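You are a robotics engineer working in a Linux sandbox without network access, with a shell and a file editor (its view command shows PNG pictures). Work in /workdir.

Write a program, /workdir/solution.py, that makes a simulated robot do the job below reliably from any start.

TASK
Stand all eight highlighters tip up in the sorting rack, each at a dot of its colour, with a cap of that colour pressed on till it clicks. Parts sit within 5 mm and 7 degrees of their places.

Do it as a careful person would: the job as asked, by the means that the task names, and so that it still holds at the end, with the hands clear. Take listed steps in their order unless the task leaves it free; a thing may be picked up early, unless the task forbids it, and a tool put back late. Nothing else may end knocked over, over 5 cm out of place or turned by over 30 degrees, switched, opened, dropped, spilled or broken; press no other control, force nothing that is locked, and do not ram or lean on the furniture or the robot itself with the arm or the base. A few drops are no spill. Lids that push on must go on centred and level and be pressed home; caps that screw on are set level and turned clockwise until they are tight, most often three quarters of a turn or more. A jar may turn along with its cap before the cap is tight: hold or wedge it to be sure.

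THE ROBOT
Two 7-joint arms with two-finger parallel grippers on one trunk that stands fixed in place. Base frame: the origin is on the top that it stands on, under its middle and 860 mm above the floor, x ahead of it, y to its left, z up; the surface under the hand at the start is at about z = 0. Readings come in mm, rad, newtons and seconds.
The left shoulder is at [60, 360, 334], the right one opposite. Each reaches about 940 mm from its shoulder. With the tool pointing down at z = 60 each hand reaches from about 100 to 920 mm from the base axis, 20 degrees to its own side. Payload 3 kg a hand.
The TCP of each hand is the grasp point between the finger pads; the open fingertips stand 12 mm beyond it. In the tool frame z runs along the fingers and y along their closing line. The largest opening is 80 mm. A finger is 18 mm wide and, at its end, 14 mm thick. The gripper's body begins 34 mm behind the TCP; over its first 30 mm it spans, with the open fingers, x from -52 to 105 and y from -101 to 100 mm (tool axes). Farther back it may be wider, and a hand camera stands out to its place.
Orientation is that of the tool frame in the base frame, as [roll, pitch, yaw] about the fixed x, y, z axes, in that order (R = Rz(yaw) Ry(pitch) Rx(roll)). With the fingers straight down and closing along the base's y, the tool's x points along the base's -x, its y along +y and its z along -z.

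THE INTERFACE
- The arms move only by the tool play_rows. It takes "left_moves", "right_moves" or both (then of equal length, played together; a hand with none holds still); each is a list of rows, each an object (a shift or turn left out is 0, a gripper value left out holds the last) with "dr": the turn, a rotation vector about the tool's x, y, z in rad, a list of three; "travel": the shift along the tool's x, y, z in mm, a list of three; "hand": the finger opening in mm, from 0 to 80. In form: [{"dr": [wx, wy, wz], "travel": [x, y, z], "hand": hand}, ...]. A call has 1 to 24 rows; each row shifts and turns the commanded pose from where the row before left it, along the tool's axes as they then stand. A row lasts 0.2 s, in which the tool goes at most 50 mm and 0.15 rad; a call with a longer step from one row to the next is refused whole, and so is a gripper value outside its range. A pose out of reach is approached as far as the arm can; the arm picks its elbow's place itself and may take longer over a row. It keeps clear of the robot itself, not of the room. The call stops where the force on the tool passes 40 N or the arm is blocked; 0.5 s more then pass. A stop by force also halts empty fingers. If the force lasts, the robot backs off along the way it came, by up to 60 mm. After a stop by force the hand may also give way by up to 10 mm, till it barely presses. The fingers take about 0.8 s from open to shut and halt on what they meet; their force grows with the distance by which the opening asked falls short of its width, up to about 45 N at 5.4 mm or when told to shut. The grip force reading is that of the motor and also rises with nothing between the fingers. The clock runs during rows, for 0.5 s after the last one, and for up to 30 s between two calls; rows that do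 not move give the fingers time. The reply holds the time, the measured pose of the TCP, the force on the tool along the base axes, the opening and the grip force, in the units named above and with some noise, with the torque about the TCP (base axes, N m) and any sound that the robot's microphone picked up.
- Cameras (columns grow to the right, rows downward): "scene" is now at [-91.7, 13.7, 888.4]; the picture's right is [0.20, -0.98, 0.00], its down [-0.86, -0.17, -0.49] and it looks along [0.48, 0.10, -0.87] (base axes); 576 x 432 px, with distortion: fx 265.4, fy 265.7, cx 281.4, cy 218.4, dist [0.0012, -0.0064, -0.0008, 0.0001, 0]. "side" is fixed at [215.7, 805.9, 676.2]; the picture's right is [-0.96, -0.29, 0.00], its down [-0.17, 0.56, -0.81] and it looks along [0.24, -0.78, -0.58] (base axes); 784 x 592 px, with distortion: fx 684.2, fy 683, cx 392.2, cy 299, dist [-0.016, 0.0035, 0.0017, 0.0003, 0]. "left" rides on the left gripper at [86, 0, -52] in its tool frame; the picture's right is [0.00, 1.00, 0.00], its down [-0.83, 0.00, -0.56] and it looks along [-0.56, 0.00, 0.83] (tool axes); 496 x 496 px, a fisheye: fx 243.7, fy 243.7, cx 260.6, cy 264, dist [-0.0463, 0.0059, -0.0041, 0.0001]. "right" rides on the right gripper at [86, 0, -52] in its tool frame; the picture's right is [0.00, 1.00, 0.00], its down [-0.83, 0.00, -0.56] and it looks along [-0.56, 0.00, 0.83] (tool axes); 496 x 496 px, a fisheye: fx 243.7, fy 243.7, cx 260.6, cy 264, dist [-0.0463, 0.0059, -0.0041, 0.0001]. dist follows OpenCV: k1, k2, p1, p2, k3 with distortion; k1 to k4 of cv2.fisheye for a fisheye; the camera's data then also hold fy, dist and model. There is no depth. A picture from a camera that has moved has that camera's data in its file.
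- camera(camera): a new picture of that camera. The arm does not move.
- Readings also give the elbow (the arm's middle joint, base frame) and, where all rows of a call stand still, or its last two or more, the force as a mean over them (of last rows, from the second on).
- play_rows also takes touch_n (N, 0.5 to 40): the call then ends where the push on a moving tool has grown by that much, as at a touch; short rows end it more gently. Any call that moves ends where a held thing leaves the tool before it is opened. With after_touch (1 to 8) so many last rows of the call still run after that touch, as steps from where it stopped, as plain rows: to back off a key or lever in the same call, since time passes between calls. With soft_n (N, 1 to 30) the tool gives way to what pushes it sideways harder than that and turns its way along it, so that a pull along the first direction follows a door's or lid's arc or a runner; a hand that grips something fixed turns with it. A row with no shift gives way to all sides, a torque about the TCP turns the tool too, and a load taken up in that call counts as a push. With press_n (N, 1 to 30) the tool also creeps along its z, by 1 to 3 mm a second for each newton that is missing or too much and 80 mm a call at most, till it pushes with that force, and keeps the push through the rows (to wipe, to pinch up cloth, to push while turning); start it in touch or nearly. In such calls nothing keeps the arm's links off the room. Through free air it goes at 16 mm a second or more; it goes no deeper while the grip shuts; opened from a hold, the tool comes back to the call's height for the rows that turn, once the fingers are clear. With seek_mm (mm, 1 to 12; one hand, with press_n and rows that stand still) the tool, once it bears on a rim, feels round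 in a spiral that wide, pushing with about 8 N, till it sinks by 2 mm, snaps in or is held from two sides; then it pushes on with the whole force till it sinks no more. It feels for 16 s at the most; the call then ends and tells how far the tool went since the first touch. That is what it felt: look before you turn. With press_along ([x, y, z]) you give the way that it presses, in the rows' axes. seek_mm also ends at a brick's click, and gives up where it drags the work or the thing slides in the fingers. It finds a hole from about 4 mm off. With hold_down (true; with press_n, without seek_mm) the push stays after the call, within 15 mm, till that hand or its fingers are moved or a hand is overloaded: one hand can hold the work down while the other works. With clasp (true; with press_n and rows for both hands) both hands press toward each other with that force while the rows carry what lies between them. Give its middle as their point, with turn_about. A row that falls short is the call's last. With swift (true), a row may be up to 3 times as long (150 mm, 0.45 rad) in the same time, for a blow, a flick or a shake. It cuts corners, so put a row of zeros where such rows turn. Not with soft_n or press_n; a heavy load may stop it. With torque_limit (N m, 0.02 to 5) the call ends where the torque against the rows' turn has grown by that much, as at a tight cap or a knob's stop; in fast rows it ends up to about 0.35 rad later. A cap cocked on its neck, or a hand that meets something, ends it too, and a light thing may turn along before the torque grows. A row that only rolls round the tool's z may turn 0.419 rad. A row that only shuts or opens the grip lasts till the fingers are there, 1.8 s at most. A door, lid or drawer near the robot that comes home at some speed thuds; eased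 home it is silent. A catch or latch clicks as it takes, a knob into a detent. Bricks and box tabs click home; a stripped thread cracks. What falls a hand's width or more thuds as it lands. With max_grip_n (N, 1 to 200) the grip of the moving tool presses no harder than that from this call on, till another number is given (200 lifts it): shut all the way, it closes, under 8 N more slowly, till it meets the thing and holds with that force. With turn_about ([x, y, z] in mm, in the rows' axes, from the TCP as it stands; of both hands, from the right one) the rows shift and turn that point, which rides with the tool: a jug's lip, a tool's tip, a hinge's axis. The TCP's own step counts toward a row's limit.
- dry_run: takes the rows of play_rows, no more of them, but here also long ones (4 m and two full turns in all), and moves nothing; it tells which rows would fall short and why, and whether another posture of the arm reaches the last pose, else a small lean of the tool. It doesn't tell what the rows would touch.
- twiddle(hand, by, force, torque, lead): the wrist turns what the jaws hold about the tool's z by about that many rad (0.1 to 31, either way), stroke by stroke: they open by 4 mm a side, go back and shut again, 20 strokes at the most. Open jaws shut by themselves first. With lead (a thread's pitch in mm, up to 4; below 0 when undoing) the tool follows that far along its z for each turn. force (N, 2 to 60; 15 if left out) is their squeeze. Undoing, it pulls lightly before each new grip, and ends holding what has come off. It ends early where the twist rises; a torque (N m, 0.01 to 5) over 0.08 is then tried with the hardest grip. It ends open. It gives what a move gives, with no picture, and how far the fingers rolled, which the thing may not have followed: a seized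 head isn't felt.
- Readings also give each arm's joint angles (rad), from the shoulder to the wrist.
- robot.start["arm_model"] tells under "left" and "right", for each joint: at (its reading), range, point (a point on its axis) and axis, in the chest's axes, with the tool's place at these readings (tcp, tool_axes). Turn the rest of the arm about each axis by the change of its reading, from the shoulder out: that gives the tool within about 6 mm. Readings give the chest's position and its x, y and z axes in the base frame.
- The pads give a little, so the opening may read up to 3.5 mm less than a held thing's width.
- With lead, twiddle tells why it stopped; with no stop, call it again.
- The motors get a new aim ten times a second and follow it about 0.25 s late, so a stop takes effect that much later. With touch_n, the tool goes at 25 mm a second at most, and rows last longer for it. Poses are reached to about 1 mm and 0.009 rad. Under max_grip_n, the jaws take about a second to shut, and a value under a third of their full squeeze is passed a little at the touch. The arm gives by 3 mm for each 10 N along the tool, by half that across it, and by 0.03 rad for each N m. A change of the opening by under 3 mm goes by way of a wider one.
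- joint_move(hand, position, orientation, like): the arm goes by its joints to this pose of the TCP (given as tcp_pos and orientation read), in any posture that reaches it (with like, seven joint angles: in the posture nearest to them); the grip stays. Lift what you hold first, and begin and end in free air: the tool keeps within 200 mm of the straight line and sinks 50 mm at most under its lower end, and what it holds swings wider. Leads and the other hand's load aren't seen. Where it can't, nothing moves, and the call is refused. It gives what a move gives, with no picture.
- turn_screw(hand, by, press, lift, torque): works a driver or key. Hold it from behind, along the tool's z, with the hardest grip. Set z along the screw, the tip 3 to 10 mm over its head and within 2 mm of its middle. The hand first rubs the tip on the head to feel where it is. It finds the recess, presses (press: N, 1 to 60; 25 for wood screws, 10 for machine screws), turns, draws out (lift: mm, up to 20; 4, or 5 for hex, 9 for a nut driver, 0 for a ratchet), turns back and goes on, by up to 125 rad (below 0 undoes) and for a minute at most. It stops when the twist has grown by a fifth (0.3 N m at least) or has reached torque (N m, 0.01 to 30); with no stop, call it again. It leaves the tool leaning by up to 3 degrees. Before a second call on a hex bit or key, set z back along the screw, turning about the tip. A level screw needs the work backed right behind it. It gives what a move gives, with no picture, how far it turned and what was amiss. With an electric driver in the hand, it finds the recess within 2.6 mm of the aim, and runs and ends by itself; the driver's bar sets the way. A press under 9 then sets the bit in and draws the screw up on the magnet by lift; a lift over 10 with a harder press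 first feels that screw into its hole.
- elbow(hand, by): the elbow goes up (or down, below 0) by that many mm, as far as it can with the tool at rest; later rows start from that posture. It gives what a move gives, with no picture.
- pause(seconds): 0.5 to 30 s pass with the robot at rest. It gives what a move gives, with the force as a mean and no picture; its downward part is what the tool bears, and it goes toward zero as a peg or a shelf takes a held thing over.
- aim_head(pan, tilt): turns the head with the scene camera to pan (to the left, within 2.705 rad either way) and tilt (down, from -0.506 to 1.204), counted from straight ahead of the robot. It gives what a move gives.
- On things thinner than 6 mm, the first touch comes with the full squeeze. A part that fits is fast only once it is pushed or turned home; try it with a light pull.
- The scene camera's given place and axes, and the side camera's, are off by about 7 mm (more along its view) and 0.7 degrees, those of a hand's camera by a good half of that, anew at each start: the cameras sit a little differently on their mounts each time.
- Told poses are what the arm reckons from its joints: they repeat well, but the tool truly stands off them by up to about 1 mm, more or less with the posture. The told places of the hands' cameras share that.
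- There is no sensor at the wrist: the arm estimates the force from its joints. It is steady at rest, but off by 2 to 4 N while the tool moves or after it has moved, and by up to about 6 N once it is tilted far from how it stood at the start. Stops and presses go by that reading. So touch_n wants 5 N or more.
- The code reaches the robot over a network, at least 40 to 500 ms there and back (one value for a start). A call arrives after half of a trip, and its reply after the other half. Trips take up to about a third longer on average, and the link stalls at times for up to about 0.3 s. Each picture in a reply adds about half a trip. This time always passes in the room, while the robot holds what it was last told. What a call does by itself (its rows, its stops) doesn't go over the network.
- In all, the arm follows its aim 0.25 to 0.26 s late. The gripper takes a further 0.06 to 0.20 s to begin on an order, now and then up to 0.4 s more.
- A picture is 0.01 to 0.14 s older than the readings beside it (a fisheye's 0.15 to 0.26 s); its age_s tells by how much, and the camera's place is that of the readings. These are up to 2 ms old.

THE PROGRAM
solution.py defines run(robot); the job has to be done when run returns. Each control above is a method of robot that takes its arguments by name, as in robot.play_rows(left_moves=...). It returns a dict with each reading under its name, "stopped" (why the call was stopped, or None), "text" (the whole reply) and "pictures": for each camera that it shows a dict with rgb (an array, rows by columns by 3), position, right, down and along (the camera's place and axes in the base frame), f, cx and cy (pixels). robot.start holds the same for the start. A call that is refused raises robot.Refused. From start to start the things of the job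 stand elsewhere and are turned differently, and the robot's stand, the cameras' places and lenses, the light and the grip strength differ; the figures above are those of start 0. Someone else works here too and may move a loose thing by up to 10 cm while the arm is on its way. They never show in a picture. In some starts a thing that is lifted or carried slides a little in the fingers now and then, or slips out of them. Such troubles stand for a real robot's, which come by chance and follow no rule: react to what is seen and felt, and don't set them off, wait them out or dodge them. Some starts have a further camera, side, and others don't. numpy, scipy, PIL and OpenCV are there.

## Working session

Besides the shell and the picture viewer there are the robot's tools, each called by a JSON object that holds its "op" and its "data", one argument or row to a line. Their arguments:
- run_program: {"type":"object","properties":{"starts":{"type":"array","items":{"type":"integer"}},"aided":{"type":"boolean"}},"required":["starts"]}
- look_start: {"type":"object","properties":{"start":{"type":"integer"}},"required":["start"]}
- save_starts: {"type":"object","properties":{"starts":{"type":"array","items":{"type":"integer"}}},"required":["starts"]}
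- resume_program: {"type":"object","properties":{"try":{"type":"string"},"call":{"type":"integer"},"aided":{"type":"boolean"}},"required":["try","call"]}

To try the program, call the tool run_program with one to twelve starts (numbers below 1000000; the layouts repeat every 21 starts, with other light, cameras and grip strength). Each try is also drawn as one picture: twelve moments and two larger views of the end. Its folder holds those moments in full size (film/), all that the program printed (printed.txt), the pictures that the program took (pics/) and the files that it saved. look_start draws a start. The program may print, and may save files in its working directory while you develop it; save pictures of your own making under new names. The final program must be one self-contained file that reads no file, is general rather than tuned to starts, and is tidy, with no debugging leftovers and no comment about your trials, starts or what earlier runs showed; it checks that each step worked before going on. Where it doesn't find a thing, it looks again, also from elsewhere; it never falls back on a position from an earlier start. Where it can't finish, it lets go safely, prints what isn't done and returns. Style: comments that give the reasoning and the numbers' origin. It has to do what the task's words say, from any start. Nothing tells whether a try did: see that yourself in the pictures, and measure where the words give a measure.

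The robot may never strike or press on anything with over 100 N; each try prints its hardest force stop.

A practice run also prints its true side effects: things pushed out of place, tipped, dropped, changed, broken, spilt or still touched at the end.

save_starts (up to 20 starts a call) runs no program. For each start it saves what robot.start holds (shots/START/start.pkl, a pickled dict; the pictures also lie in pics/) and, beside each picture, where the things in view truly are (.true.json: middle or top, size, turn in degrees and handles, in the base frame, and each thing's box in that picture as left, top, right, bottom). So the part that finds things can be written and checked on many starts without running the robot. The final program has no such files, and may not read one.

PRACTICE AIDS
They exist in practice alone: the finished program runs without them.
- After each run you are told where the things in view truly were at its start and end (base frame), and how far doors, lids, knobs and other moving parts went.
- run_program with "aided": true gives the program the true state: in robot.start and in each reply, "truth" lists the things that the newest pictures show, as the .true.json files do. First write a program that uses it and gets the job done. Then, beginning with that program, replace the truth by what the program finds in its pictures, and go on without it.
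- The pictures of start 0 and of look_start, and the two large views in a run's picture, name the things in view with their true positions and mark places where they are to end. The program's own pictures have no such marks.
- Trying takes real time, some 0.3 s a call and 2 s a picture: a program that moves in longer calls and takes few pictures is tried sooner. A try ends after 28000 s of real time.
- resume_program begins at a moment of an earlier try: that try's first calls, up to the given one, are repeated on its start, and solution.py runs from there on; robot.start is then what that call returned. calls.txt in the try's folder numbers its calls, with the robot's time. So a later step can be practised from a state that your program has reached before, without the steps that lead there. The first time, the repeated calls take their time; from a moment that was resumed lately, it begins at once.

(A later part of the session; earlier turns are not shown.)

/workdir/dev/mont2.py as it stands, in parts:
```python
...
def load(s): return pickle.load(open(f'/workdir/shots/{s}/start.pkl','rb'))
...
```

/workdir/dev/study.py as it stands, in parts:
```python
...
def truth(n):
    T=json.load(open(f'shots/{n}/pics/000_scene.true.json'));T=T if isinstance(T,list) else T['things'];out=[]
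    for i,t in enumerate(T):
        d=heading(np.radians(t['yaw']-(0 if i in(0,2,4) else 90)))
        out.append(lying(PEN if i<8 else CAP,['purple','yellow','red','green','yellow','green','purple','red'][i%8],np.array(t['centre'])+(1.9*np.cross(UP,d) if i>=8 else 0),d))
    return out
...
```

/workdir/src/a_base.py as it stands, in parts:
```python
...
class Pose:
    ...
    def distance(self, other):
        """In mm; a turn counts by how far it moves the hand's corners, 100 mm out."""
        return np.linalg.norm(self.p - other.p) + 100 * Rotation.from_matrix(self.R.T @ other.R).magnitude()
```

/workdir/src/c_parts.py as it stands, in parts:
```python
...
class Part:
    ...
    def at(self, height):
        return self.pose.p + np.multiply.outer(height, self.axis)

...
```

```bash
cd /workdir && cat src/g_job.py
```

```text
# --------------------------------------------------------------------------------------------- the table

# The camera's heights. From the first the hand passes over anything and a cap is still a patch of some
# 100 pixels; from the second parts can be measured for about 250 mm around.
HIGH, CLOSE = 470.0, 260.0
ALL_ROUND = np.arange(8) * np.pi / 4


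class Bench:
    """What lies where, and how the arms get about and look at it."""

    def __init__(self, robot):
        self.link = Link(robot)
        self.arms = [Arm(self.link, "right"), Arm(self.link, "left")]
        self.usable = list(self.arms)
        self.arm = self.arms[0]  # the one at work; the other rests
        self.rack = None
        self.done = [0] * HOLES  # for each hole: 1 once its pen stands, 2 once that is capped
        self.parts = []  # those known to lie on the table
        self.places = []  # where parts have lain, so that the table is known to be there
        self.held = None  # in the tool's frame

        # The scene camera's pole leans back from a foot at the base's origin, and it is aimed at the work.
        scene = robot.start["pictures"]["scene"]
        eye, along = np.array(scene["position"]), np.array(scene["along"])
        self.middle = eye - along * eye[2] / along[2]
        self.pole = np.vstack([balls_between([0, 0, 0], [0, 0, 105], 60, 35), balls_between([0, 0, 140], eye, 38, 35)])
        self.lookouts = [self.middle + [x, y, 0] for x, y in ((0, 0), (0, -300), (0, 280), (-180, -120), (170, -100))]
        for arm in self.arms:
            # High up and out to its own side, a hand is out of the other's way.
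            pose = Pose(np.array([450.0, 500.0 * np.sign(arm.points[1][1]), 520.0]), frame(-UP, -heading(0)))
            arm.rest = self.planner(arm, self.other(arm).joints).posture([pose], hand_boxes(80))[0]

    def other(self, arm):
        return self.arms[arm is self.arms[0]]

    @property
    def standing(self):
        return {hole for hole in range(HOLES) if self.done[hole]}

    def known(self, shape, colour):
        return [part for part in self.parts if part.kind == (shape, colour)]

    def lacking(self):
        """The colours of which fewer pens or caps are known to lie about than the rack still needs."""
        needed = [(shape, colour) for colour, done in zip(self.rack.colours, self.done) for shape in (PEN, CAP)[done:]]
        return sorted({kind[1] for kind in needed if len(self.known(*kind)) < needed.count(kind)})

    # ---- getting about

    def planner(self, arm, other_joints=None, standing=None, spots=()):
        """A planner for the arm. Unless told otherwise, the other arm rests and pens stand where they do now."""
        other = self.other(arm)
        q = other.rest if other_joints is None else other_joints
        hand = other.tool_at(q).out([(0, -60, -55), (0, 60, -55), (0, 0, -35), (60, 0, -70)])
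        # The robot will not bring a hand or link closer to an arm's foot than about 35 mm; links keep 10 anyway.
        tall = [self.pole, other.foot + [0, 0, 0, 26], other.forward(q[None])[2][0], np.c_[hand, np.full(4, 65)]]
        low = [np.vstack([arm.foot, other.foot]) + [0, 0, 0, 36]]
        spots = [*spots, *self.places]
        if self.rack is not None:
            for hole in self.standing if standing is None else standing:
                tall.append(balls_between(self.rack.hole(hole) + 10 * UP, self.rack.hole(hole) + 100 * UP, 14, 15))
            low.append(self.rack.balls())
            spots += [self.rack.hole(hole) for hole in (0, HOLES // 2, HOLES - 1)]
        area = np.array([(*self.middle[:2], 500)] + [(*spot[:2], 220) for spot in spots])
        return Planner(arm, np.vstack(tall), np.vstack(low), area)

    def try_routes(self, arm, q):
        """Whether the arm got to the posture. Where the robot refuses a way, the next one is tried."""
        start = arm.joints
        for route in islice(self.planner(arm, self.other(arm).joints).routes(q, hand_boxes(arm.gap, self.held)), 4):
            try:
                for posture in route:
                    arm.swing(posture)
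                return True
            except Refusal:
                if np.abs(arm.joints - start).max() > 0.02:
                    break
        return False

    def travel(self, arm, q):
        """Take the arm to a posture, if need be by way of its resting place, where it has room to turn."""
        if not (self.try_routes(arm, q) or self.try_routes(arm, arm.rest) and self.try_routes(arm, q)):
            arm.barred.append(arm.tool_at(q))
            raise Trouble(f"no free way was found for the {arm.name} arm")

    def use(self, arm):
        """Make this the arm at work."""
        other = self.other(arm)
        if np.abs(other.joints - other.rest).max() > 0.3:
            self.travel(other, other.rest)
        self.arm = arm

    def back_off(self):
        """Straight up is free from wherever the hand goes low."""
        tool = self.arm.tool
        if tool.p[2] < 185:
            self.arm.slide((tool.shifted(min(190 - tool.p[2], 100) * UP), 12))

    # ---- looking

    def look_at(self, target, distance, tilt=0.0, yaws=ALL_ROUND, arms=None):
        """A view down on the target with the picture's lower edge toward one of the yaws, tilted toward its
        upper edge; None if no arm can take it."""
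        options = []
        for arm in arms or self.usable:
            # The fingers fill the picture's lower part, so the target is put 0.3 rad over its middle.
            gaze = arm.mount @ Pose(np.zeros(3), spin([0.3, 0, 0]))
            planner = self.planner(arm, spots=[target])
            for yaw in yaws:
                along = -np.cos(tilt) * UP - np.sin(tilt) * heading(yaw)
                eye = Pose(target - distance * along, frame(along, np.cross(UP, heading(yaw))))
                q, cost = planner.posture([eye @ gaze.inverse()], hand_boxes(80))
                options.append((cost + 0.7 * (arm is not self.arm), arm, q))
        cost, arm, q = min(options, key=lambda option: option[0])
        if not np.isfinite(cost):
            return None
        try:
            self.use(arm)
            self.travel(arm, q)
        except Trouble as trouble:
            print(f"On the way to a viewpoint: {trouble}")
            return None
        return arm.look()

    def behind_rack(self, view):
        """A test of which points the rack, or what stands in it, hides in this view."""
        def hidden(points):
            eye, points = self.rack.pose.into(view.camera.p), self.rack.pose.into(points)
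            covered = through_box(eye, points, np.r_[-RACK_HALF + 2, -36], np.r_[RACK_HALF - 2, 1])
            for hole in self.standing:
                foot = self.rack.pose.into(self.rack.hole(hole))
                covered |= through_box(eye, points, foot - [11, 11, 0], foot + [11, 11, 112])
            return covered
        return hidden

    def note(self, view):
        """Bring the rack's place and the list of lying parts up to date with a view."""
        if view is None:
            return
        self.rack = self.rack.followed(view)
        hidden = self.behind_rack(view)
        seen, kept, touching = lying_parts(view, hidden), [], []
        for old in self.parts:
            new = next((part for part in seen if part.same(old)), None)
            grain = view.mm_per_pixel(old.middle)
            if new is None and in_full_view(view, old, hidden) and grain < 1.3:
                # It is gone, or it touches another part of its colour and so makes no patch of its own.
                new, share, _ = fit(view, old, ON_TABLE, old.shape.length / 2, hidden)
                if share > 0.55:
                    touching.append(replace(new, grain=grain))
            elif new is None:
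                kept.append(old)
            elif grain > max(old.grain, 1.0) and np.linalg.norm(new.middle - old.middle) < 7:
                seen.remove(new)  # the older picture was the sharper
                kept.append(old)
        self.parts = kept + seen + touching
        if touching:
            self.parts += lying_parts(view, hidden, self.parts)
        self.places += [part.middle for part in self.parts
                        if all(np.linalg.norm(part.middle - place) > 20 for place in self.places)]

    def clues(self, view):
        """Where the view has patches that may be lacking parts: of their colours, and narrow or among others."""
        places = np.array(self.places + [self.middle])
        for colour in self.lacking():
            for points in patches(view, colour, self.behind_rack(view), self.parts):
                spot, (narrow, wide) = points.mean(0), half_widths(points)
                away = np.linalg.norm(places - spot, axis=1).min()
                if wide > 8 and (away < 130 or narrow < 14 and wide < 90 and away < 450):
                    yield spot * [1, 1, 0]

    def search(self, near=None):
        """Look for lacking parts: around a place, then from high up, and closely wherever that gives a clue."""
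        if near is not None and self.lacking():
            self.note(self.look_at(near * [1, 1, 0], CLOSE))
        tried = []
        for lookout in self.lookouts:
            view = self.look_at(lookout, HIGH) if self.lacking() else None
            while view is not None:
                # A spot gets a second look, from another side, when a further lookout shows it too.
                spots = [spot for spot in self.clues(view)
                         if sum(1 + (seen is view) for seen, old in tried if np.linalg.norm(spot - old) < 50) < 2]
                if not spots:
                    break
                spot = min(spots, key=lambda spot: np.linalg.norm(spot - self.middle))
                again = any(np.linalg.norm(spot - old) < 50 for _, old in tried)
                tried.append((view, spot))
                self.note(self.look_at(spot, CLOSE, 0.45 * again))

    def find_rack(self):
        """Some of the rack's dots are enough to aim the next view, and so to get all of them into one."""
        for lookout in self.lookouts:
            view = self.look_at(lookout, HIGH)
            for _ in range(3):
                holes = [] if view is None else holes_in(view)[1]
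                view = self.look_at(holes.mean(0), CLOSE) if len(holes) >= 2 else None
                self.rack = None if view is None else Rack.find(view)
                if self.rack is not None:
                    return
        raise DeadEnd("the rack was not found")

    def calibrate(self, arm):
        """Find the camera's true seat from views of the rack from differing sides and slants."""
        views, first = [], np.arctan2(*arm.tool.R[1::-1, 0])
        for turned, tilt in ((0, 0.05), (1.0, -0.7), (2.0, 0.1), (-1.0, 0.6), (-2.0, -0.7), (0, 0.7), (3.1, 0.3)):
            if len(views) < 5:
                view = self.look_at(self.rack.pose.p, 210, tilt, first + turned + np.array([0, 0.3, -0.3]), [arm])
                if view is not None and len(self.rack.match(view)[0]) >= 8:
                    views.append(view)
        if len(views) < 2:
            return False
        self.rack, arm.mount = calibrated(self.rack, arm.mount, views)
        return True

    def survey(self):
        self.find_rack()
        self.usable = [arm for arm in (self.arm, self.other(self.arm)) if self.calibrate(arm)]
        if not self.usable:
            raise DeadEnd("neither hand's camera could see the rack's dots")
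        self.search()
        # The end that is filled last is the one toward the parts, so that they are gone before it is.
        if self.places and (np.mean(self.places, 0) - self.rack.pose.p) @ self.rack.along > 0:
            self.rack = self.rack.reversed()

    def inspect(self, holes):
        """What stands in the holes, as seen from the side. A count that differs from the record is checked in
        a further view, if one can be had."""
        counts = {hole: [self.done[hole]] for hole in holes}
        target = np.mean([self.rack.hole(hole) for hole in holes], 0) + 50 * UP
        across = np.arctan2(*self.rack.along[1::-1]) + np.array([0.5, -0.5]) * np.pi
        for turned, tilt in product((0, 0.5, -0.5), (-0.85, -0.65)):
            unsure = [hole for hole in holes if len(set(counts[hole])) == len(counts[hole])]
            view = self.look_at(target, 250, tilt, across + turned) if unsure else None
            for hole in [] if view is None else unsure:
                counts[hole].insert(0, self.rack.content(view, hole)[0])
        return [max(counts[hole], key=counts[hole].count) for hole in holes]


# ----------------------------------------------------------------------------------------------- the job

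RELEASE = {PEN: 24.0, CAP: 30.0}  # openings that leave about 5 mm on either side of a part


class Job(Bench):
    """Taking, moving and fitting the parts."""

    # ---- choosing

    def crowding(self, grip):
        """By how many mm the fingers would come closer than 2 mm to another lying part."""
        balls = [balls_between(part.at(5), part.at(part.shape.length - 5), 7 if part.shape is PEN else 9, 6)
                 for part in self.parts if not part.same(grip.part)]
        room = box_room(*stacked([grip.tool]), hand_boxes(grip.gap), np.vstack(balls + [np.zeros((0, 4))]))
        return max(2 - room[0], 0)

    def approaches(self, arm, hole, held):
        """The possible approaches to a hole, each with its posture and cost, the best first.

        Up to 0.7 rad aslant of the row the fingers still keep clear of the last pen. The hand then waits on
        the side away from the empty holes. If the hand's body would meet the rack, a pen is let go a little
        over the hole's floor.
        """
        planner, boxes = self.planner(arm, standing=self.standing - {hole}), hand_boxes(RELEASE[held.shape])
        seats = (HOLE_FLOOR, HOLE_FLOOR + 5, HOLE_FLOOR + 10) if held.shape is PEN else (CAP_SEAT,)
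        found = []
        for slant, side in ((0, 1), (0, -1), (0.35, -1), (-0.35, 1), (0.7, -1), (-0.7, 1)):
            for seat in seats:
                way = Approach(held, self.rack.hole(hole), spin(slant * UP) @ self.rack.along, side, seat)
                if box_room(*stacked([way.tool(seat - 3)]), boxes, planner.things)[0] > 0:
                    q, cost = planner.posture([way.wait, way.tool(way.entry), way.tool(seat)], boxes)
                    if np.isfinite(cost):
                        found.append((way, q, cost + 0.5 * abs(slant) + (seat - seats[0]) / 20))
                    break
        return sorted(found, key=lambda option: option[2])

    def best_grip(self, arm, part, hole):
        """The arm's best grip on a part, with its posture and cost: for that hole, or with none, to move it."""
        planner = self.planner(arm, standing=None if hole is None else self.standing | {hole})
        best, at_rack = (None, None, np.inf), {}
        for grip, worse in sorted(grips_on(part, hole is not None), key=lambda option: option[1]):
< truncated lines 284-302 >
...part in product(self.usable, parts):
            grip, q, cost = self.best_grip(arm, part, hole)
            # A part close to the rack goes first, before standing pens are in the hand's way there.
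            away = segment_distance(part.middle, self.rack.hole(0), self.rack.hole(HOLES - 1))
            options.append((cost + min(away, 200) / 60 + 0.5 * (arm is not self.arm), arm, grip, q))
        best = min(options, key=lambda option: option[0], default=[np.inf])
        return best[1:] if np.isfinite(best[0]) else None

    # ---- on the table

    def fetch(self, hole, shape):
        """Take a part for the hole, or first move one that lies badly or is in the way."""
        colour = self.rack.colours[hole]
        if not self.known(shape, colour):
            self.search()
        parts = self.known(shape, colour)
        if not parts:
            raise DeadEnd(f"no {colour} {shape.name} was found")
        # The hand's body reaches 105 mm out, so a pen in this hole could bar the way to parts around it.
        near = [part for part in self.parts if np.linalg.norm(part.middle - self.rack.hole(hole)) < 150]
        shut_in = [part for part in near if shape is PEN and self.choose([part], hole) is None]
        neighbours = [other for other in self.parts
                      if other not in parts and any(other.distance(part.middle) < 45 for part in parts)]
        for candidates, purpose in ((shut_in, None), (parts, hole), (parts, None), (neighbours, None)):
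            choice = self.choose(candidates, purpose)
            if choice is not None:
                self.pick(*choice)
                if purpose is None:
                    self.lay_down(hole)
                return
        if not any(arm.barred for arm in self.arms):
            raise DeadEnd(f"no {colour} {shape.name} lies where a hand can take it")
        for arm in self.arms:
            arm.barred.clear()

    def sight_lying(self, old):
        """The part as the view from straight over it shows it."""
        view = self.arm.look()
        self.note(view)
        part = next((part for part in self.parts if part.same(old)), None)
        if part is old:  # the rack hides some of it
            self.parts.remove(old)
            part, share, _ = fit(view, old, ON_TABLE, old.shape.length / 2, self.behind_rack(view))
            self.parts += [part] * (share > 0.5)
        if part not in self.parts or part.axis @ old.axis < 0.96:
            raise Trouble(f"the {old} does not lie as it was seen before")
        return part

    def pick(self, arm, grip, q):
        self.use(arm)
        arm.set_gap(grip.gap)
        self.travel(arm, q)
        grip = replace(grip, part=self.sight_lying(grip.part))
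        if self.crowding(grip) > 5:
            raise Trouble(f"there is no room for the fingers beside the {grip.part}")

        # The last 25 mm, where a finger could land on a neighbour, are gone by touch.
        arm.glide(grip.tool.shifted(25 * UP))
        arm.slide((grip.tool.shifted(22 * UP), 3), (grip.tool, 3), touch_n=7)
        if arm.tool.distance(grip.tool) > 4:
            arm.barred.append(grip.tool)
            raise Trouble(f"the fingers did not get down to the {grip.part}")
        arm.play([{"hand": 0.0}, {}])
        self.parts.remove(grip.part)
        self.held = grip.held(arm.tool)
        self.feel_grip()
        arm.glide(arm.tool.shifted(130 * UP))
        self.measure_held(arm.look())

    def feel_grip(self):
        """A pen reads 12 mm between the pads and a cap 15 to 20; empty pads shut."""
        if self.held is not None and self.arm.gap < 6:
            lost, self.held = self.held, None
            raise Trouble(f"the {lost} is not in the fingers")

    def measure_held(self, view):
        self.feel_grip()
        part, share, _ = in_fingers(view, self.held)
        if share < 0.3:
            raise Trouble(f"the {self.held} cannot be made out in the fingers")
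        self.held = part.carried(view.tool.inverse())

    def free_places(self):
        """Ways to lay the held part down clear of the rack and of other parts, the handiest first. One that
        has swung far in the fingers is set down on its lower end."""
        held, centre, boxes = self.held, np.mean(self.places, 0), hand_boxes(RELEASE[self.held.shape])
        way = np.sign(held.axis[0])
        lean = np.clip(np.arctan2(-way * held.axis[2], abs(held.axis[0])), -0.35, 0.35)
        planner, options = self.planner(self.arm), []
        for place, angle in product(self.places + [centre], ALL_ROUND):
            part, R = lying(*held.kind, place, heading(angle)), leaning(way * heading(angle), lean)
            line = part.at(np.linspace(0, part.shape.length, 9))
            room = min([segment_distance(line, self.rack.hole(0), self.rack.hole(HOLES - 1)).min() - 100]
                       + [other.distance(line).min() for other in self.parts])
            turned = Rotation.from_matrix(R.T @ self.arm.tool.R).magnitude()
            if room > 24:
                options.append((np.linalg.norm(place - centre) / 10 + 3 * turned - min(room, 50), part, R))
        for _, part, R in sorted(options, key=lambda option: option[0]):
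            tool = Pose(part.middle - R @ held.middle, R)
            level = min(lowest(*stacked([tool]), boxes)[0] - 0.5, (tool @ held.pose).out(held.shape.skin)[:, 2].min())
            tool = tool.shifted((0.3 - level) * UP)
            q, cost = planner.posture([tool.shifted(80 * UP), tool], boxes)
            if cost < 3:
                yield part, tool, q

    def lay_down(self, hole=None):
        """Lay the held part on the table, if it can be at a place from which it can be taken for the hole."""
        arm, places = self.arm, list(islice(self.free_places(), 40))
        if not places:
            raise Trouble(f"no free place was found for the {self.held}")
        good = (place for place in places
                if hole is None or any(self.best_grip(taker, place[0], hole)[2] < 3 for taker in self.usable))
        part, tool, q = next(good, places[0])
        self.travel(arm, q)
        self.feel_grip()
        arm.glide(tool.shifted(25 * UP))
        for _ in range(2):  # a second time, in case the first stop came from the force reading's drift
            if arm.tool.p[2] > tool.p[2] + 3:
                arm.slide((tool, 3), touch_n=7)
        self.let_go()
        self.parts.append(replace(part, grain=COARSEST))
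        arm.glide(arm.tool.shifted(80 * UP))
        self.note(arm.look())

    def let_go(self):
        self.arm.play([{"hand": RELEASE[self.held.shape]}, {}])
        self.held = None

    # ---- at the rack

    def sight_rack(self, view, hole):
        """Shift the rack to where this view has its dots: the arm's own errors change with its posture."""
        before, self.rack = self.rack, self.rack.followed(view)
        if self.rack is not before:
            raise Trouble("the rack is not where it was")
        numbers, pixels = self.rack.match(view)
        if len(numbers) < 2:
            view = self.look_at(self.rack.pose.p, CLOSE, arms=[self.arm])
            self.rack = self.rack if view is None else self.rack.followed(view)
            raise Trouble("too few of the rack's dots were seen in their places")
        dots = self.rack.dots()[numbers]
        weights = 1 / (60 + np.linalg.norm(dots - self.rack.hole(hole), axis=1)) ** 2
        shift = np.average(view.on_level(pixels, RACK_TOP) - dots, axis=0, weights=weights)
        self.rack = self.rack.moved(*shift[:2])

    def sight_hole(self, view, hole):
        """What stands in the hole, which has to agree with the record."""
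        count, part = self.rack.content(view, hole)
        if count != self.done[hole]:
            raise Trouble(f"the picture shows {('no pen', 'a bare pen', 'a capped pen')[count]} in the hole")
        return part

    def place(self, hole, attempt):
        """Stand the held pen in the hole, or press the held cap onto the pen there. Each further attempt
        comes from another side."""
        arm, ways = self.arm, self.approaches(self.arm, hole, self.held)
        if not ways:
            raise Trouble(f"the {self.held} cannot be brought to the hole as it sits in the fingers")
        way, q, _ = ways[attempt % len(ways)]
        self.travel(arm, q)
        view = arm.look()
        self.measure_held(view)
        self.sight_rack(view, hole)
        pen = self.sight_hole(view, hole)
        wait, way = way.wait, replace(way, held=self.held, hole=self.rack.hole(hole))
        if pen is None:
            self.push_in(way)
        else:
            self.put_over(way, pen)
            self.press_home()
        self.leave(hole, way, wait)

    def leave(self, hole, way, wait):
        self.let_go()
        self.done[hole] += 1
        self.arm.glide(self.arm.tool.shifted(4 * UP - 30 * way.ahead), wait)
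        self.sight_hole(self.arm.look(), hole)

    def foot_level(self):
        self.feel_grip()
        return self.held.carried(self.arm.tool).pose.p[2]

    def push_in(self, way):
        """A stop takes 0.25 s, so the rows are short where the pen may meet the rim or the floor. The hole
        takes a pen that is up to 2 mm off; one that lands on the rim is felt into it."""
        self.arm.glide(way.tool(way.entry))
        self.arm.slide((way.tool(RACK_TOP + 5), 3), (way.tool(RACK_TOP - 5), 1.7), (way.tool(way.seat + 4), 4.5),
                       (way.tool(way.seat), 1.5), touch_n=7)
        if self.foot_level() > RACK_TOP - 8:
            self.arm.press_down(8, seek_mm=4)
        if way.seat + 6 < self.foot_level() <= RACK_TOP - 8:
            self.arm.press_down(8, soft_n=3)
        if self.foot_level() > HOLE_FLOOR + 16:
            raise Trouble("the pen did not go into its hole")

    def put_over(self, way, pen):
        """The cap follows the pen's axis from the nib down; the cone of the pen's neck centres it."""
        def over(level):
            lean = (pen.at(PEN.length) - way.hole) * [1, 1, 0] / (NIB - RACK_TOP)
            return way.tool(level, lean * (min(level, NIB) - RACK_TOP))

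        self.arm.glide(over(way.entry))
        self.link.clicked = False
        self.arm.slide((over(NIB + 5), 3.1), (over(NIB - 7), 2.1), (over(CAP_SEAT + 5), 4), (over(CAP_SEAT - 3), 1.4),
                       touch_n=7)
        if self.foot_level() > NIB - 8:
            raise Trouble("the cap did not go over the nib")

    def press_home(self):
        """A cap clicks at some 10 N. One that stays silent under 28 N and is at its seat was home already."""
        for force in (12, 12, 20, 28):
            if self.link.clicked:
                return
            if self.foot_level() < CAP_SEAT - 16:
                raise Trouble("the cap met no pen")
            self.arm.press_down(force)
        if not self.link.clicked and self.foot_level() > CAP_SEAT + 4:
            raise Trouble("the cap did not click")

    def press_loose_cap(self, hole):
        """Take hold of a cap that has fallen onto its pen, and press it home."""
        grip = grips_on(lying(CAP, self.rack.colours[hole], self.middle, heading(0)), True)[0][0]
        ways = [(*way, arm) for arm in self.usable for way in self.approaches(arm, hole, grip.held(grip.tool))]
        if not ways:
            raise DeadEnd("the loose cap cannot be reached")
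        way, q, _, arm = min(ways, key=lambda option: option[2])
        self.use(arm)
        arm.set_gap(RELEASE[CAP])
        self.travel(arm, q)
        self.sight_rack(arm.look(), hole)
        way = replace(way, hole=self.rack.hole(hole))
        arm.glide(way.tool(CAP_SEAT + 4, -30 * way.ahead), way.tool(CAP_SEAT + 3))
        arm.play([{"hand": 0.0}, {}])
        self.held, self.link.clicked = way.held, False
        self.press_home()
        self.leave(hole, way, way.wait)

    # ---- the whole

    def take_stock(self, hole, where):
        """After a mishap at some place, find out what is in the hole and where the other parts are."""
        if np.linalg.norm((where - self.rack.hole(hole))[:2]) < 200:
            count, = self.inspect([hole])
            if count == 2 and self.done[hole] < 2:
                self.done[hole] = 1
                self.press_loose_cap(hole)
            self.done[hole] = count
        self.search(where)

    def recover(self):
        """Get the hand clear after a mishap."""
        if self.arm.gap < 6:
            self.held = None
        if self.held is None and self.arm.gap < RELEASE[PEN]:
            self.arm.set_gap(RELEASE[CAP])
        self.back_off()

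    def fill(self, hole):
        """Stand a pen in the hole and cap it. That takes four steps if all goes well."""
        attempt, mishap = 0, None
        for arm in self.arms:
            arm.barred.clear()
        for _ in range(30):
            try:
                if self.held is None and mishap is not None:
                    where, mishap = mishap, None
                    self.take_stock(hole, where)
                if self.done[hole] == 2 and self.held is None:
                    return
                wanted = (PEN, CAP, None)[self.done[hole]], self.rack.colours[hole]
                if self.held is None:
                    attempt = 0
                    self.fetch(hole, wanted[0])
                elif attempt < 3 and self.held.kind == wanted and self.held.axis[0] > 0.5:
                    attempt += 1
                    self.place(hole, attempt - 1)
                else:
                    self.lay_down(hole)
            except Trouble as trouble:
                print(f"Hole {hole + 1}: {trouble}")
                mishap = self.arm.tool.p
                self.recover()
                if isinstance(trouble, DeadEnd):
                    return

    def finish(self):
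        """Lay down what is still held, look over the rack and take the hands away."""
        for _ in range(3):
            try:
                if self.held is not None:
                    self.lay_down()
                if self.standing:
                    self.done = [min(pair) for pair in zip(self.done, self.inspect(range(HOLES)))]
                self.use(self.other(self.arm))
                self.use(self.other(self.arm))
                return
            except Trouble as trouble:
                print(f"While clearing away: {trouble}")
                self.recover()

    def report(self):
        if self.rack is None:
            return "Not done: no highlighter is in the rack."
        undone = [f"hole {hole + 1} ({colour}) has no {('pen', 'cap')[done]}"
                  for hole, (colour, done) in enumerate(zip(self.rack.colours, self.done)) if done < 2]
        return "Not done: " + ", ".join(undone) + "." if undone else "All eight highlighters stand capped in the rack."


def run(robot):
    job = Job(robot)
    try:
        job.survey()
        for hole in range(HOLES):
            job.fill(hole)
    except Trouble as trouble:
        print(f"Giving up: {trouble}")
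    job.finish()
    print(job.report())
```

```bash
cd /workdir && sed -n 275,312p src/g_job.py; cat dev/z_debug.py; cat dev/replay.py dev/study.py dev/calls.py dev/events.py
```

```text
                        found.append((way, q, cost + 0.5 * abs(slant) + (seat - seats[0]) / 20))
                    break
        return sorted(found, key=lambda option: option[2])

    def best_grip(self, arm, part, hole):
        """The arm's best grip on a part, with its posture and cost: for that hole, or with none, to move it."""
        planner = self.planner(arm, standing=None if hole is None else self.standing | {hole})
        best, at_rack = (None, None, np.inf), {}
        for grip, worse in sorted(grips_on(part, hole is not None), key=lambda option: option[1]):
            # No posture costs much under 0.7, so a grip that is worse by the rest need not be planned.
            crowding = self.crowding(grip) if worse < best[2] - 0.7 else np.inf
            worse += 0.4 * crowding
            if crowding > 4 or worse > best[2] - 0.7:
                continue
            q, cost = planner.posture([grip.hover, grip.tool], hand_boxes(grip.gap))
            if hole is not None and np.isfinite(cost):
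                stance = grip.height, grip.lean
                if stance not in at_rack:
                    at_rack[stance] = self.approaches(arm, hole, grip.held(grip.tool))
                cost += at_rack[stance][0][2] / 2 if at_rack[stance] else np.inf
            if cost + worse < best[2]:
                best = grip, q, cost + worse
        return best

    def choose(self, parts, hole):
        """Which of the parts to take, with which arm, grip and posture; None if none can be taken."""
        options = []
        for arm, part in product(self.usable, parts):
            grip, q, cost = self.best_grip(arm, part, hole)
            # A part close to the rack goes first, before standing pens are in the hand's way there.
            away = segment_distance(part.middle, self.rack.hole(0), self.rack.hole(HOLES - 1))
            options.append((cost + min(away, 200) / 60 + 0.5 * (arm is not self.arm), arm, grip, q))
        best = min(options, key=lambda option: option[0], default=[np.inf])
        return best[1:] if np.isfinite(best[0]) else None

    # ---- on the table

    def fetch(self, hole, shape):


# ======== development wrapper ========
import pickle, os, time, traceback
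LOG = []
class Spy:
    def __init__(s, robot):
        s.r = robot; s.start = robot.start; s.Refused = robot.Refused; s.n = 0; s.truth = robot.start.get('truth'); s.last = robot.start
    def __getattr__(s, name):
        def f(**k):
            s.n += 1
            try: r = getattr(s.r, name)(**k)
            except s.Refused as e:
                print('  REFUSED', s.n, name, str(e)[:150]); LOG.append(dict(n=s.n, name=name, args=k, refused=str(e))); raise
            d = {a: b for a, b in r.items() if a != 'pictures'}
            if r.get('pictures'):
                d['pics'] = {c: {a: b for a, b in p.items() if a != 'rgb'} for c, p in r['pictures'].items()}
                d['rgb'] = {c: cv2.imencode('.png', np.ascontiguousarray(p['rgb']))[1].tobytes() for c, p in r['pictures'].items()} if KEEP_RGB else None
                s.truth = r.get('truth')
            else: s.last = r
            LOG.append(dict(n=s.n, name=name, args=k, reply=d))
            if r.get('heard') and r['heard'] != 'snap': print('  heard', s.n, r['heard'])
            return r
        return f
KEEP_RGB = False
def plain(o):
    if isinstance(o, Pose): return ('Pose', o.p, o.R)
    if isinstance(o, Shape): return ('Shape', o.name)
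    if isinstance(o, Part): return ('Part', plain(o.shape), o.colour, plain(o.pose), o.grain)
    if isinstance(o, Rack): return ('Rack', plain(o.pose), o.colours)
    if isinstance(o, (list, set)): return [plain(x) for x in o]
    if isinstance(o, tuple): return ('T',) + tuple(plain(x) for x in o)
    return o
def unplain(o):
    if isinstance(o, list): return [unplain(x) for x in o]
    if isinstance(o, tuple):
        if o[0] == 'Pose': return Pose(o[1], o[2])
        if o[0] == 'Shape': return {'pen': PEN, 'cap': CAP}.get(o[1], CAPPED)
        if o[0] == 'Part': return Part(unplain(o[1]), o[2], unplain(o[3]), o[4])
        if o[0] == 'Rack': return Rack(unplain(o[1]), o[2])
        return tuple(unplain(x) for x in o[1:])
    return o
def snap(j): return dict({k: plain(getattr(j, k)) for k in ('rack', 'parts', 'places', 'done', 'held')}, arm=j.arm.name, mounts=[plain(a.mount) for a in j.arms], rests=[a.rest for a in j.arms])
def r1(v): return np.round(np.asarray(v, float), 1).tolist()
def wrap(cls, name, before=None, after=None):
    old = getattr(cls, name)
    def new(self, *a, **k):
        b = before(self, *a, **k) if before else None
        out = old(self, *a, **k)
        if after: after(self, out, b, *a, **k)
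        return out
    setattr(cls, name, new)
def mark(name):
    def f(j, *a, **k):
        LOG.append(dict(n=SPY.n, name='@' + name, state=snap(j), args=[plain(x) for x in a if isinstance(x, (int, Shape, Part))]))
        return j.held, j.rack
    return f
def near_truth(p):
    if not SPY.truth: return ''
    c = min((np.array(t['centre']) for t in SPY.truth if ('cap' in t['name']) == (p.shape is CAP)), key=lambda c: np.linalg.norm(c - p.middle), default=None)
    return '' if c is None else f'err{r1((p.middle - c) @ p.pose.R)}'
def T(): return f'[{SPY.n} {SPY.last["clock"]:.0f}s]'
def angle_between(a, b): return np.arccos(np.clip(a @ b, -1, 1))
wrap(Job, 'calibrate', None, lambda j, o, b, arm: print(T(), 'cal', o, arm.name, r1(arm.mount.p), r1(np.degrees(Rotation.from_matrix(CAMERA_AXES.T @ arm.mount.R).as_rotvec())), 'rack', r1(j.rack.pose.p[:2]), r1(np.degrees(np.arctan2(*j.rack.along[1::-1])))))
wrap(Job, 'survey', None, lambda j, o, b: print(T(), 'surveyed', len(j.parts), 'parts'))
wrap(Job, 'find_rack', None, lambda j, o, b: print(T(), 'rack found'))
wrap(Job, 'inspect', mark('inspect'), lambda j, o, b, holes: print(T(), 'inspect', list(holes), o))
wrap(Job, 'search', lambda j, near=None: print(T(), 'search', None if near is None else r1(near), j.lacking()))
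wrap(Job, 'press_loose_cap', lambda j, h: print(T(), 'press loose cap'))
wrap(Job, 'recover', lambda j: print(T(), 'recover'))
def pick_before(j, arm, g, q):
    mark('pick')(j); print(T(), g.part, arm.name[0], np.round(g.part.middle[:2]).astype(int).tolist(), f'h{g.height} l{g.lean} g{g.gap:.0f}' + f' k{g.skew}' * bool(g.skew) + ' B' * g.backward)
wrap(Job, 'pick', pick_before)
wrap(Job, 'fill', mark('fill')); wrap(Job, 'place', mark('place')); wrap(Job, 'note', mark('note'))
wrap(Job, 'lay_down', lambda j, h=None: (mark('lay_down')(j), print(T(), 'lay down', j.held)))
def held_after(j, o, b, view):
    h = j.held; w = h.carried(view.tool); sh = fit(view, w, (.01,) * 3 + (1e-4,) * 2, 0)[1]
    d = (h.pose.p - b[0].pose.p) @ h.pose.R; a = np.degrees(angle_between(h.axis, b[0].axis))
    if VERBOSE or np.abs(d).max() > 4 or a > 3 or sh < 0.6: print(f'   held d{r1(d)} a{a:.1f} sh{sh:.2f} gap{j.arm.gap}', near_truth(w))
wrap(Job, 'measure_held', mark('measure_held'), held_after)
wrap(Job, 'sight_rack', mark('sight_rack'), lambda j, o, b, view, hole: (VERBOSE or np.linalg.norm(j.rack.pose.p - b[1].pose.p) > 2.5) and print('   rack', r1((j.rack.pose.p - b[1].pose.p)[:2]), len(j.rack.match(view)[0])))
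def hole_after(j, o, b, view, hole):
    if o is None: return
    sh = fit(view, o, (.01,) * 3 + (1e-4,) * 2, 0, lambda p: p[..., 2] < 48)[1]
    if VERBOSE or sh < 0.6: print('   standing', o.shape.name, r1(o.at(o.shape.length) - j.rack.hole(hole) * [1, 1, 0]), f'sh{sh:.2f}')
wrap(Job, 'sight_hole', mark('sight_hole'), hole_after)
def foot_after(j, o, b):
    f = j.held.carried(j.arm.tool).pose.p; h = min((j.rack.hole(i) for i in range(8)), key=lambda h: np.linalg.norm((h - f)[:2]))
    key = SPY.n
    fine = SPY.last.get('heard') == 'snap' or (j.held.shape is PEN and f[2] < 14) or (j.held.shape is CAP and f[2] < CAP_SEAT + 6 and not j.link.clicked and j.__dict__.get('_c') != id(j.held))
    j._c = id(j.held)
    if getattr(j, '_k', None) != key and (VERBOSE or not fine): print('   foot', r1(f - h * [1, 1, 0]), 'F', SPY.last[j.arm.name + '_contact_force'], SPY.last.get('heard', ''), (SPY.last['stopped'] or '')[:60])
    j._k = key
wrap(Job, 'foot_level', None, foot_after)
wrap(Job, 'let_go', lambda j: VERBOSE and foot_after(j, 0, 0))
_run = run
def run(robot):
    global SPY
    SPY = Spy(robot)
    if RESUME:
        old = pickle.load(open(f'/workdir/{RESUME[0]}/log.pkl', 'rb'))
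        SPY.start = dict(old[0]['reply'], **{k: v for k, v in robot.start.items() if k != 'pictures'}); SPY.start['pictures'] = old[0]['reply']['pics']; SPY.n = RESUME[1]
        st = [e for e in old if 'state' in e and e['n'] == RESUME[1]][0]['state']
        def prepare(j):
            for k in ('rack', 'parts', 'places', 'done', 'held'): setattr(j, k, unplain(st[k]))
            for a, m, r in zip(j.arms, st['mounts'], st['rests']): a.mount, a.rest = unplain(m), r
            j.arm = [a for a in j.arms if a.name == st['arm']][0]
        Job.survey = prepare
    d = {a: b for a, b in SPY.start.items() if a != 'pictures'}; d['pics'] = {c: {a: b for a, b in p.items() if a != 'rgb'} for c, p in SPY.start['pictures'].items()}
    LOG.append(dict(n=0, name='start', reply=d))
    try: _run(SPY)
    except KeyboardInterrupt: print('stopped early')
    except Exception: traceback.print_exc(); print(traceback.format_exc()[-1500:])
    finally: pickle.dump(LOG, open('log.pkl', 'wb'))
_fill = Job.fill
def fill(j, hole):
    if j.done[hole] == 2: return
    if hole >= LAST or SPY.n > MAXCALLS: raise KeyboardInterrupt
    return _fill(j, hole)
Job.fill = fill
VERBOSE = False
MAXCALLS = 1000
from common import *
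load_src(globals())
np.set_printoptions(suppress=True,precision=2,linewidth=170)
src=open('/workdir/dev/z_debug.py').read();exec(src[src.index('def plain'):src.index('def snap')])
class Run:
    def __init__(s,name):
        s.dir=name if name.startswith('runs') else glob.glob(f'/workdir/runs/{name}*')[0];s.log=pickle.load(open(s.dir+'/log.pkl','rb'))
        s.cams=[e for e in s.log if e['name']=='camera'];s.files=sorted((f for f in glob.glob(s.dir+'/pics/*.png') if not f.split('/')[-1].startswith('000_')),key=lambda f:int(f.split('/')[-1].split('_')[0]))
    def now(s,n): return [e['reply'] for e in s.log if e['n']<=n and 'reply' in e and e['name']!='camera'][-1]
    def state(s,n):
        c=[e for e in s.log if 'state' in e];a=[e for e in c if e['n']>=n];st=(a[0] if a else c[-1])['state']
        return {k:(unplain(v) if k not in('rests','arm','placed') else v) for k,v in st.items()}
    def view(s,n):
        i=[e['n'] for e in s.cams].index(n);e=s.cams[i];h=e['args']['camera'];r=s.now(n);pic=dict(e['reply']['pics'][h],rgb=cv2.imread(s.files[i])[...,::-1])
        T=Pose(np.array(r[h+'_tcp_pos']),Rotation.from_euler('xyz',r[h+'_orientation']).as_matrix())
        v=View(pic,T,s.state(n)['mounts'][h=='left'],r[h+'_finger_gap']);v.raw=np.ascontiguousarray(pic['rgb']);v.truth=e['reply'].get('truth');v.hand=h;return v
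    def marks(s,name): return [e['n'] for e in s.log if e['name']=='@'+name]
def draw(v,parts,k=1,sl=np.s_[0:496,0:496],gain=1.2):
    im=np.clip(cv2.resize(v.raw[sl],None,fx=k,fy=k,interpolation=cv2.INTER_CUBIC)*float(gain),0,255).astype('u1')
    P=lambda q:tuple(((q-[sl[1].start,sl[0].start]+.5)*k).astype(int).tolist())
    for p in parts:
        pts,px,n,_=outline(v,p);seen=v.shows(p.pose.out(pts))&p.shape.sure(pts[:,0]);off=edge_offsets(v,p.colour,px,n,3)
        for q,s,o in zip(px,seen,off): cv2.circle(im,P(q),int(k>2),(0,255,255) if s and abs(o)<1 else (255,0,0) if s else (0,0,255),-1)
    return im,P
def sheet(ims,nc,f='view/a.png'):
    ims=list(ims)
    while len(ims)%nc: ims.append(np.zeros_like(ims[0]))
    cv2.imwrite('/workdir/'+f,np.vstack([np.hstack(ims[i:i+nc]) for i in range(0,len(ims),nc)])[...,::-1])
if __name__=='__main__':
    R=Run(sys.argv[1]);ns=eval(sys.argv[2]);k=float(sys.argv[3]);ims=[]
    sl=eval(sys.argv[5]) if len(sys.argv)>5 else np.s_[0:496,0:496]
    for n in ns:
        n=min((e['n'] for e in R.cams),key=lambda m:abs(m-n));v=R.view(n);st=R.state(n+.5)
        im,P=draw(v,[st['held'].carried(v.tool)] if st['held'] else [],k,sl)
        for c,p,px in dots_in(v): cv2.drawMarker(im,P(px),(0,0,0),0,5)
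        cv2.putText(im,str(n),(3,18),0,.6,(255,255,0),1);ims.append(im)
    sheet(ims,int(sys.argv[4]))
from common import *
load_src(globals())
np.set_printoptions(suppress=True,precision=2,linewidth=170)
def truth(n):
    T=json.load(open(f'shots/{n}/pics/000_scene.true.json'));T=T if isinstance(T,list) else T['things'];out=[]
    for i,t in enumerate(T):
        d=heading(np.radians(t['yaw']-(0 if i in(0,2,4) else 90)))
        out.append(lying(PEN if i<8 else CAP,['purple','yellow','red','green','yellow','green','purple','red'][i%8],np.array(t['centre'])+(1.9*np.cross(UP,d) if i>=8 else 0),d))
    return out
RACKS={1:(480,-100),11:(518,-120),12:(480,-150),13:(430,-100),18:(480,-150),20:(480,-100)}
RK=pickle.load(open('dev/racks.pkl','rb'))
class Mock:
    class Refused(Exception): pass
    def __init__(s,n): s.start=pickle.load(open(f'shots/{n}/start.pkl','rb'));s.now=dict(s.start);s.K={h:Kinematics(s.start,h) for h in('left','right')};s.jm=0;s.now['heard']='snap'
    def set(s,h,q):
        p,R,_=s.K[h].forward(np.array([q]));s.now[h+'_joint angles']=list(q);s.now[h+'_tcp_pos']=p[0];s.now[h+'_orientation']=Rotation.from_matrix(R[0]).as_euler('xyz');return s.now
    def joint_move(s,hand,position,orientation,like): s.jm+=1;return s.set(hand,like)
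    def play_rows(s,**k):
        h='left' if 'left_moves' in k else 'right';T=Pose(np.array(s.now[h+'_tcp_pos']),Rotation.from_euler('xyz',s.now[h+'_orientation']).as_matrix());moved=False
        for r in k[h+'_moves']:
            T=T@Pose(np.array(r.get('travel',[0,0,0.])),spin(r.get('dr',[0,0,0.])));moved|='travel' in r
            if 'hand' in r: s.now[h+'_finger_gap']=max(r['hand'],14)
        if moved:
            q=s.K[h].postures(T);s.set(h,q[np.linalg.norm(q-s.now[h+'_joint angles'],axis=1).argmin()])
        return s.now
Arm.look=lambda s:'view'
class MJ(Job):
    def note(s,v): pass
    def measure_held(s,v): pass
    def sight_rack(s,v,h): pass
    def sight_lying(s,p): return p
    def sight_hole(s,v,h): return Part(PEN,'',Pose(s.rack.hole(h)*[1,1,0]+8*UP,frame(-s.rack.along,UP))) if s.done[h] else None
    def search(s,near=None): pass
    def inspect(s,holes): return [s.done[h] for h in holes]
    def pick(s,arm,g,q):
        cr=s.crowding(g);s.line.append(f"{g.part.colour[0]}{g.part.shape.name[0]}{arm.name[0].upper()}"+(f" cr{cr:.0f}" if cr>1.5 else '')+(f" l{g.lean}" if g.lean not in(.17,.3,.08) else '')+(f" k{g.skew}" if g.skew else '')+(' B' if g.backward else ''));Job.pick(s,arm,g,q)
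    def lay_down(s,h=None): s.line[-1]+=' RELAY';Job.lay_down(s,h)
def setup(n):
    m=Mock(n);j=MJ(m);j.line=[]
    c=RK[n][0][:2] if n in RK and n!=11 else RACKS[n]
    j.rack=Rack(Pose(np.array([*c,44.]),frame(UP,heading(-np.pi/4 if n==11 else -np.pi/2))),tuple({'p':'purple','y':'yellow','r':'red','g':'green'}[k] for k in 'pyrgygpr'))
    j.parts=truth(n);j.places=[p.middle for p in j.parts];j.use(j.arms[0]);j.use(j.arms[1]);return m,j
if __name__=='__main__':
  for n in eval(sys.argv[1]):
    m,j=setup(n);t0=time.time()
    look=''.join('x' if j.look_at(l,HIGH) is None else '.' for l in j.lookouts)
    for hole in range(8): j.fill(hole)
    across = np.arctan2(*j.rack.along[1::-1]) + np.array([0.5, -0.5]) * np.pi
    look+=' '+''.join('x' if j.look_at(j.rack.hole(h)+50*UP,250,-.85,across+t) is None else '.' for h in(0,3.5,7) for t in(0,.5,-.5))
    j.finish()
    print(n,sum(j.done),look,f'{time.time()-t0:.0f}s jm{m.jm}','|'.join(j.line),flush=True)
import sys,pickle,glob,numpy as np
d=glob.glob(f'/workdir/runs/{sys.argv[1]}*')[0];log=pickle.load(open(d+'/log.pkl','rb'))
a,b=int(sys.argv[2]),int(sys.argv[3])
for e in log:
    if a<=e['n']<=b and not e['name'].startswith('@'):
        k=e.get('args',{});h=k.get('hand') or k.get('camera') or ('left' if 'left_moves' in k else 'right' if 'right_moves' in k else None)
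        if e['name'] in('pause','camera'): continue
        if 'refused' in e: print(e['n'],e['name'],h,'REFUSED',np.round(k['position']),np.round(k['like'],2));continue
        r=e['reply'];x=''
        if e['name']=='joint_move': x=f"aim {np.round(k['position'])} like {np.round(k['like'],2)}"
        if e['name']=='play_rows': x=f"{len(k[h+'_moves'])} rows "+str({a:b for a,b in k.items() if 'moves' not in a and a!='press_along'})
        print(e['n'],e['name'],h,r['clock'],x,'->',r[h+'_tcp_pos'],r[h+'_joint angles'],r[h+'_finger_gap'],r[h+'_contact_force'],r['stopped'],r.get('heard',''))
        if len(sys.argv)>4: print('    ',r['text'][:int(sys.argv[4])])
from replay import *
def events(name):
    R=Run(name);prev=None;now=None;rel=None
    for e in R.log:
        if 'reply' not in e or not e['reply'].get('truth'): continue
        r=e['reply']
        if e['name']!='camera': now=r
        T=r['truth'];C=np.array([t['centre'] for t in T]);held=None
        for h in('left','right'):
            tool=Pose(np.array(now[h+'_tcp_pos']),Rotation.from_euler('xyz',now[h+'_orientation']).as_matrix())
            if 6<now[h+'_finger_gap']<21 and now[h+'_grasp_force']>10:
                i=np.linalg.norm(C-tool.p,axis=1).argmin()
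                if np.linalg.norm(C[i]-tool.p)<70: held=(i,tool.into(C[i]),tool.p)
        if held and rel is not None and np.linalg.norm(held[1]-rel)>2.6: print(name,e['n'],e['name'],'in hand',T[held[0]]['name'][12:],np.round(rel,1),'->',np.round(held[1],1),'at',np.round(held[2]),T[held[0]]['tilt'],r.get('stopped'))
        if prev is not None and len(prev[0])==len(C) and e['name']!='camera':
            for i in range(len(C)):
                d=np.linalg.norm(C[i]-prev[0][i])
                if d>5 and not(held and held[0]==i): print(name,e['n'],e['name'],'moved',T[i]['name'][12:],prev[0][i],'->',C[i],'(was held)' if prev[1]==i else '',r.get('stopped'),r.get('heard'))
        prev=C,held and held[0];rel=held and held[1]
for n in sys.argv[1:]: events(n)
```

```bash
cd /workdir && ls runs runs/017_start43 | head -80; ls shots | head -50; nproc; free -g; df -h /workdir | tail -1
```

```text
runs:
003_start0
004_start0
005_start0
006_start0
007_start0
008_start0
009_start0
010_start0
011_start0
012_start11
012_start6
013_start0
014_start13
015_start13
016_start13
017_start27
017_start32
017_start43
017_start73

runs/017_start43:
calls.txt
film
film.png
log.pkl
pics
printed.txt
solution.py
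0
1
10
11
12
13
14
15
16
17
18
19
2
20
3
4
5
6
7
8
9
2
               total        used        free      shared  buff/cache   available
Mem:               3           0           3           0           0           3
Swap:              0           0           0
/dev/vda        252G  2.1G   80G   3% /
```

View /workdir/start0/pics/000_scene.png

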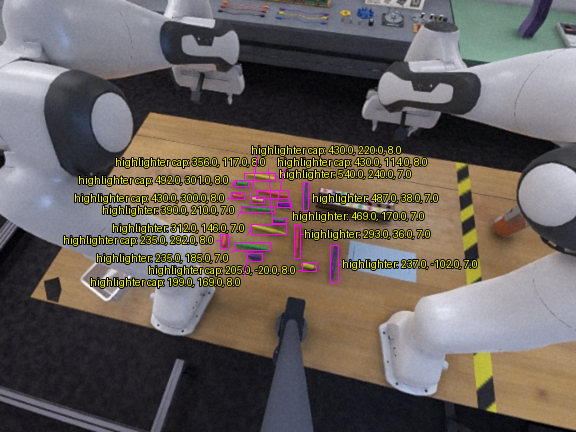

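```bash
cd /workdir && cat dev/common.py && cat > dev/t27.py <<'EOF'
from study import *
for n in range(21):
    P=truth(n);best=(1e9,);anyb=1e9
    for a,b in combinations(P,2):
        d=b.distance(a.at(np.linspace(0,a.shape.length,60))).min()-a.shape.radius-b.shape.radius
        anyb=min(anyb,d)
        if a.colour==b.colour: best=min(best,(round(d,1),str(a),str(b)))
    print(n,best,round(anyb,1))
EOF
PYTHONPATH=dev python dev/t27.py; grep -h REFUSED runs/017*/printed.txt runs/015*/printed.txt | head -20; python -c "
import pickle;s=pickle.load(open('shots/0/start.pkl','rb'));print(s['arm_model']['left']['range'])"; cat dev/t22.py
```

```text
import sys,pickle,glob,json,time
sys.path.insert(0,'/workdir/dev')
def load_src(g,upto='z'):
    for f in sorted(glob.glob('/workdir/src/*.py')):
        if f.split('/')[-1][0]<=upto: exec(compile(open(f).read(),f,'exec'),g)
  REFUSED 440 joint_move it found no way there; nothing moved
  REFUSED 378 joint_move it found no way there; nothing moved
  REFUSED 325 joint_move it found no way there; nothing moved
  REFUSED 328 joint_move it found no way there; nothing moved
  REFUSED 392 joint_move it found no way there; nothing moved
  REFUSED 427 joint_move it found no way there; nothing moved
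  REFUSED 430 joint_move it found no way there; nothing moved
  REFUSED 145 joint_move it found no way there; nothing moved
  REFUSED 432 joint_move it found no way there; nothing moved
  REFUSED 435 joint_move it found no way there; nothing moved
  REFUSED 501 joint_move it found no way there; nothing moved
  REFUSED 502 joint_move it found no way there; nothing moved
  REFUSED 504 joint_move it found no way there; nothing moved
  REFUSED 505 joint_move it found no way there; nothing moved
  REFUSED 506 joint_move it found no way there; nothing moved
  REFUSED 507 joint_move it found no way there; nothing moved
  REFUSED 508 joint_move it found no way there; nothing moved
  REFUSED 510 joint_move it found no way there; nothing moved
  REFUSED 511 joint_move it found no way there; nothing moved
[[-2.86234, 2.86234], [-1.72788, 1.72788], [-2.86234, 2.86234], [0.10472, 3.03687], [-2.86234, 2.86234], [-0.57596, 3.12414], [-3.64774, 2.07694]]
from replay import *
import study
def paths(name):
    R=Run(name);st=dict(R.log[0]['reply']);st['pictures']=st['pics']
    class M: start=st;Refused=Exception
    j=Job(M);now=st;out=[]
    for e in R.log:
        if e['name']=='joint_move':
            k=e['args'];out.append((name,e['n'],k['hand'],'refused' in e,np.array(now[k['hand']+'_joint angles']),np.array(k['like']),np.array(now[('left' if k['hand']=='right' else 'right')+'_joint angles']),now[k['hand']+'_finger_gap'],e['reply']['clock']-now['clock'] if 'reply' in e else 0))
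        if 'reply' in e and e['name']!='camera': now=e['reply']
    return j,out
def rooms(j,hand,a,b,o,gap):
    arm=j.arms[hand=='left'];oth=j.other(arm);p,R,B=arm.forward(np.linspace(a,b,30));bx=hand_boxes(gap);OB=oth.forward(o[None])[2][0]
    return dict(pole=ball_room(B,j.pole),foot=ball_room(B,oth.foot),oth=ball_room(B,OB),own=ball_room(B[:,-8:],arm.foot),sh=ball_room(B[:,-8:],B[:,:6]),hsh=box_room(p,R,bx,B[:,:6]),hfoot=box_room(p,R,bx,np.vstack([arm.foot,oth.foot])),hpole=box_room(p,R,bx,j.pole),hoth=box_room(p,R,bx,OB),fore=box_room(p,R,bx,B[:,10:15]),q6=100*np.linspace(a,b,30)[:,5])
if __name__=='__main__':
  acc={};seen=set()
  for name in sys.argv[1:]:
    j,P=paths(name);print(j.arms[0].low,j.arms[0].high)
    for _,n,hand,ref,a,b,o,gap,dt in P:
        r=rooms(j,hand,a,b,o,gap)
        if ref:
            key=tuple(np.round(np.r_[a,b],1))
            if key in seen: continue
            seen.add(key);print(name,n,hand[0],' '.join(f'{k}:{v.min():.0f}/{v[-1]:.0f}' for k,v in r.items() if v.min()<70),np.round(a,2),np.round(b,2))
        else:
            for k,v in r.items(): acc.setdefault(k,[]).append(v.min())
  for k,v in acc.items(): print(k,np.round(np.sort(v)[:14]))Traceback (most recent call last):
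  File "/workdir/dev/t27.py", line 1, in <module>
    from study import *
  File "/workdir/dev/study.py", line 2, in <module>
    load_src(globals())
    ~~~~~~~~^^^^^^^^^^^
  File "/workdir/dev/common.py", line 5, in load_src
    if f.split('/')[-1][0]<=upto: exec(compile(open(f).read(),f,'exec'),g)
                                  ~~~~^^^^^^^^^^^^^^^^^^^^^^^^^^^^^^^^^^^^
  File "/workdir/src/a_base.py", line 14, in <module>
    import cv2
ModuleNotFoundError: No module named 'cv2'
```

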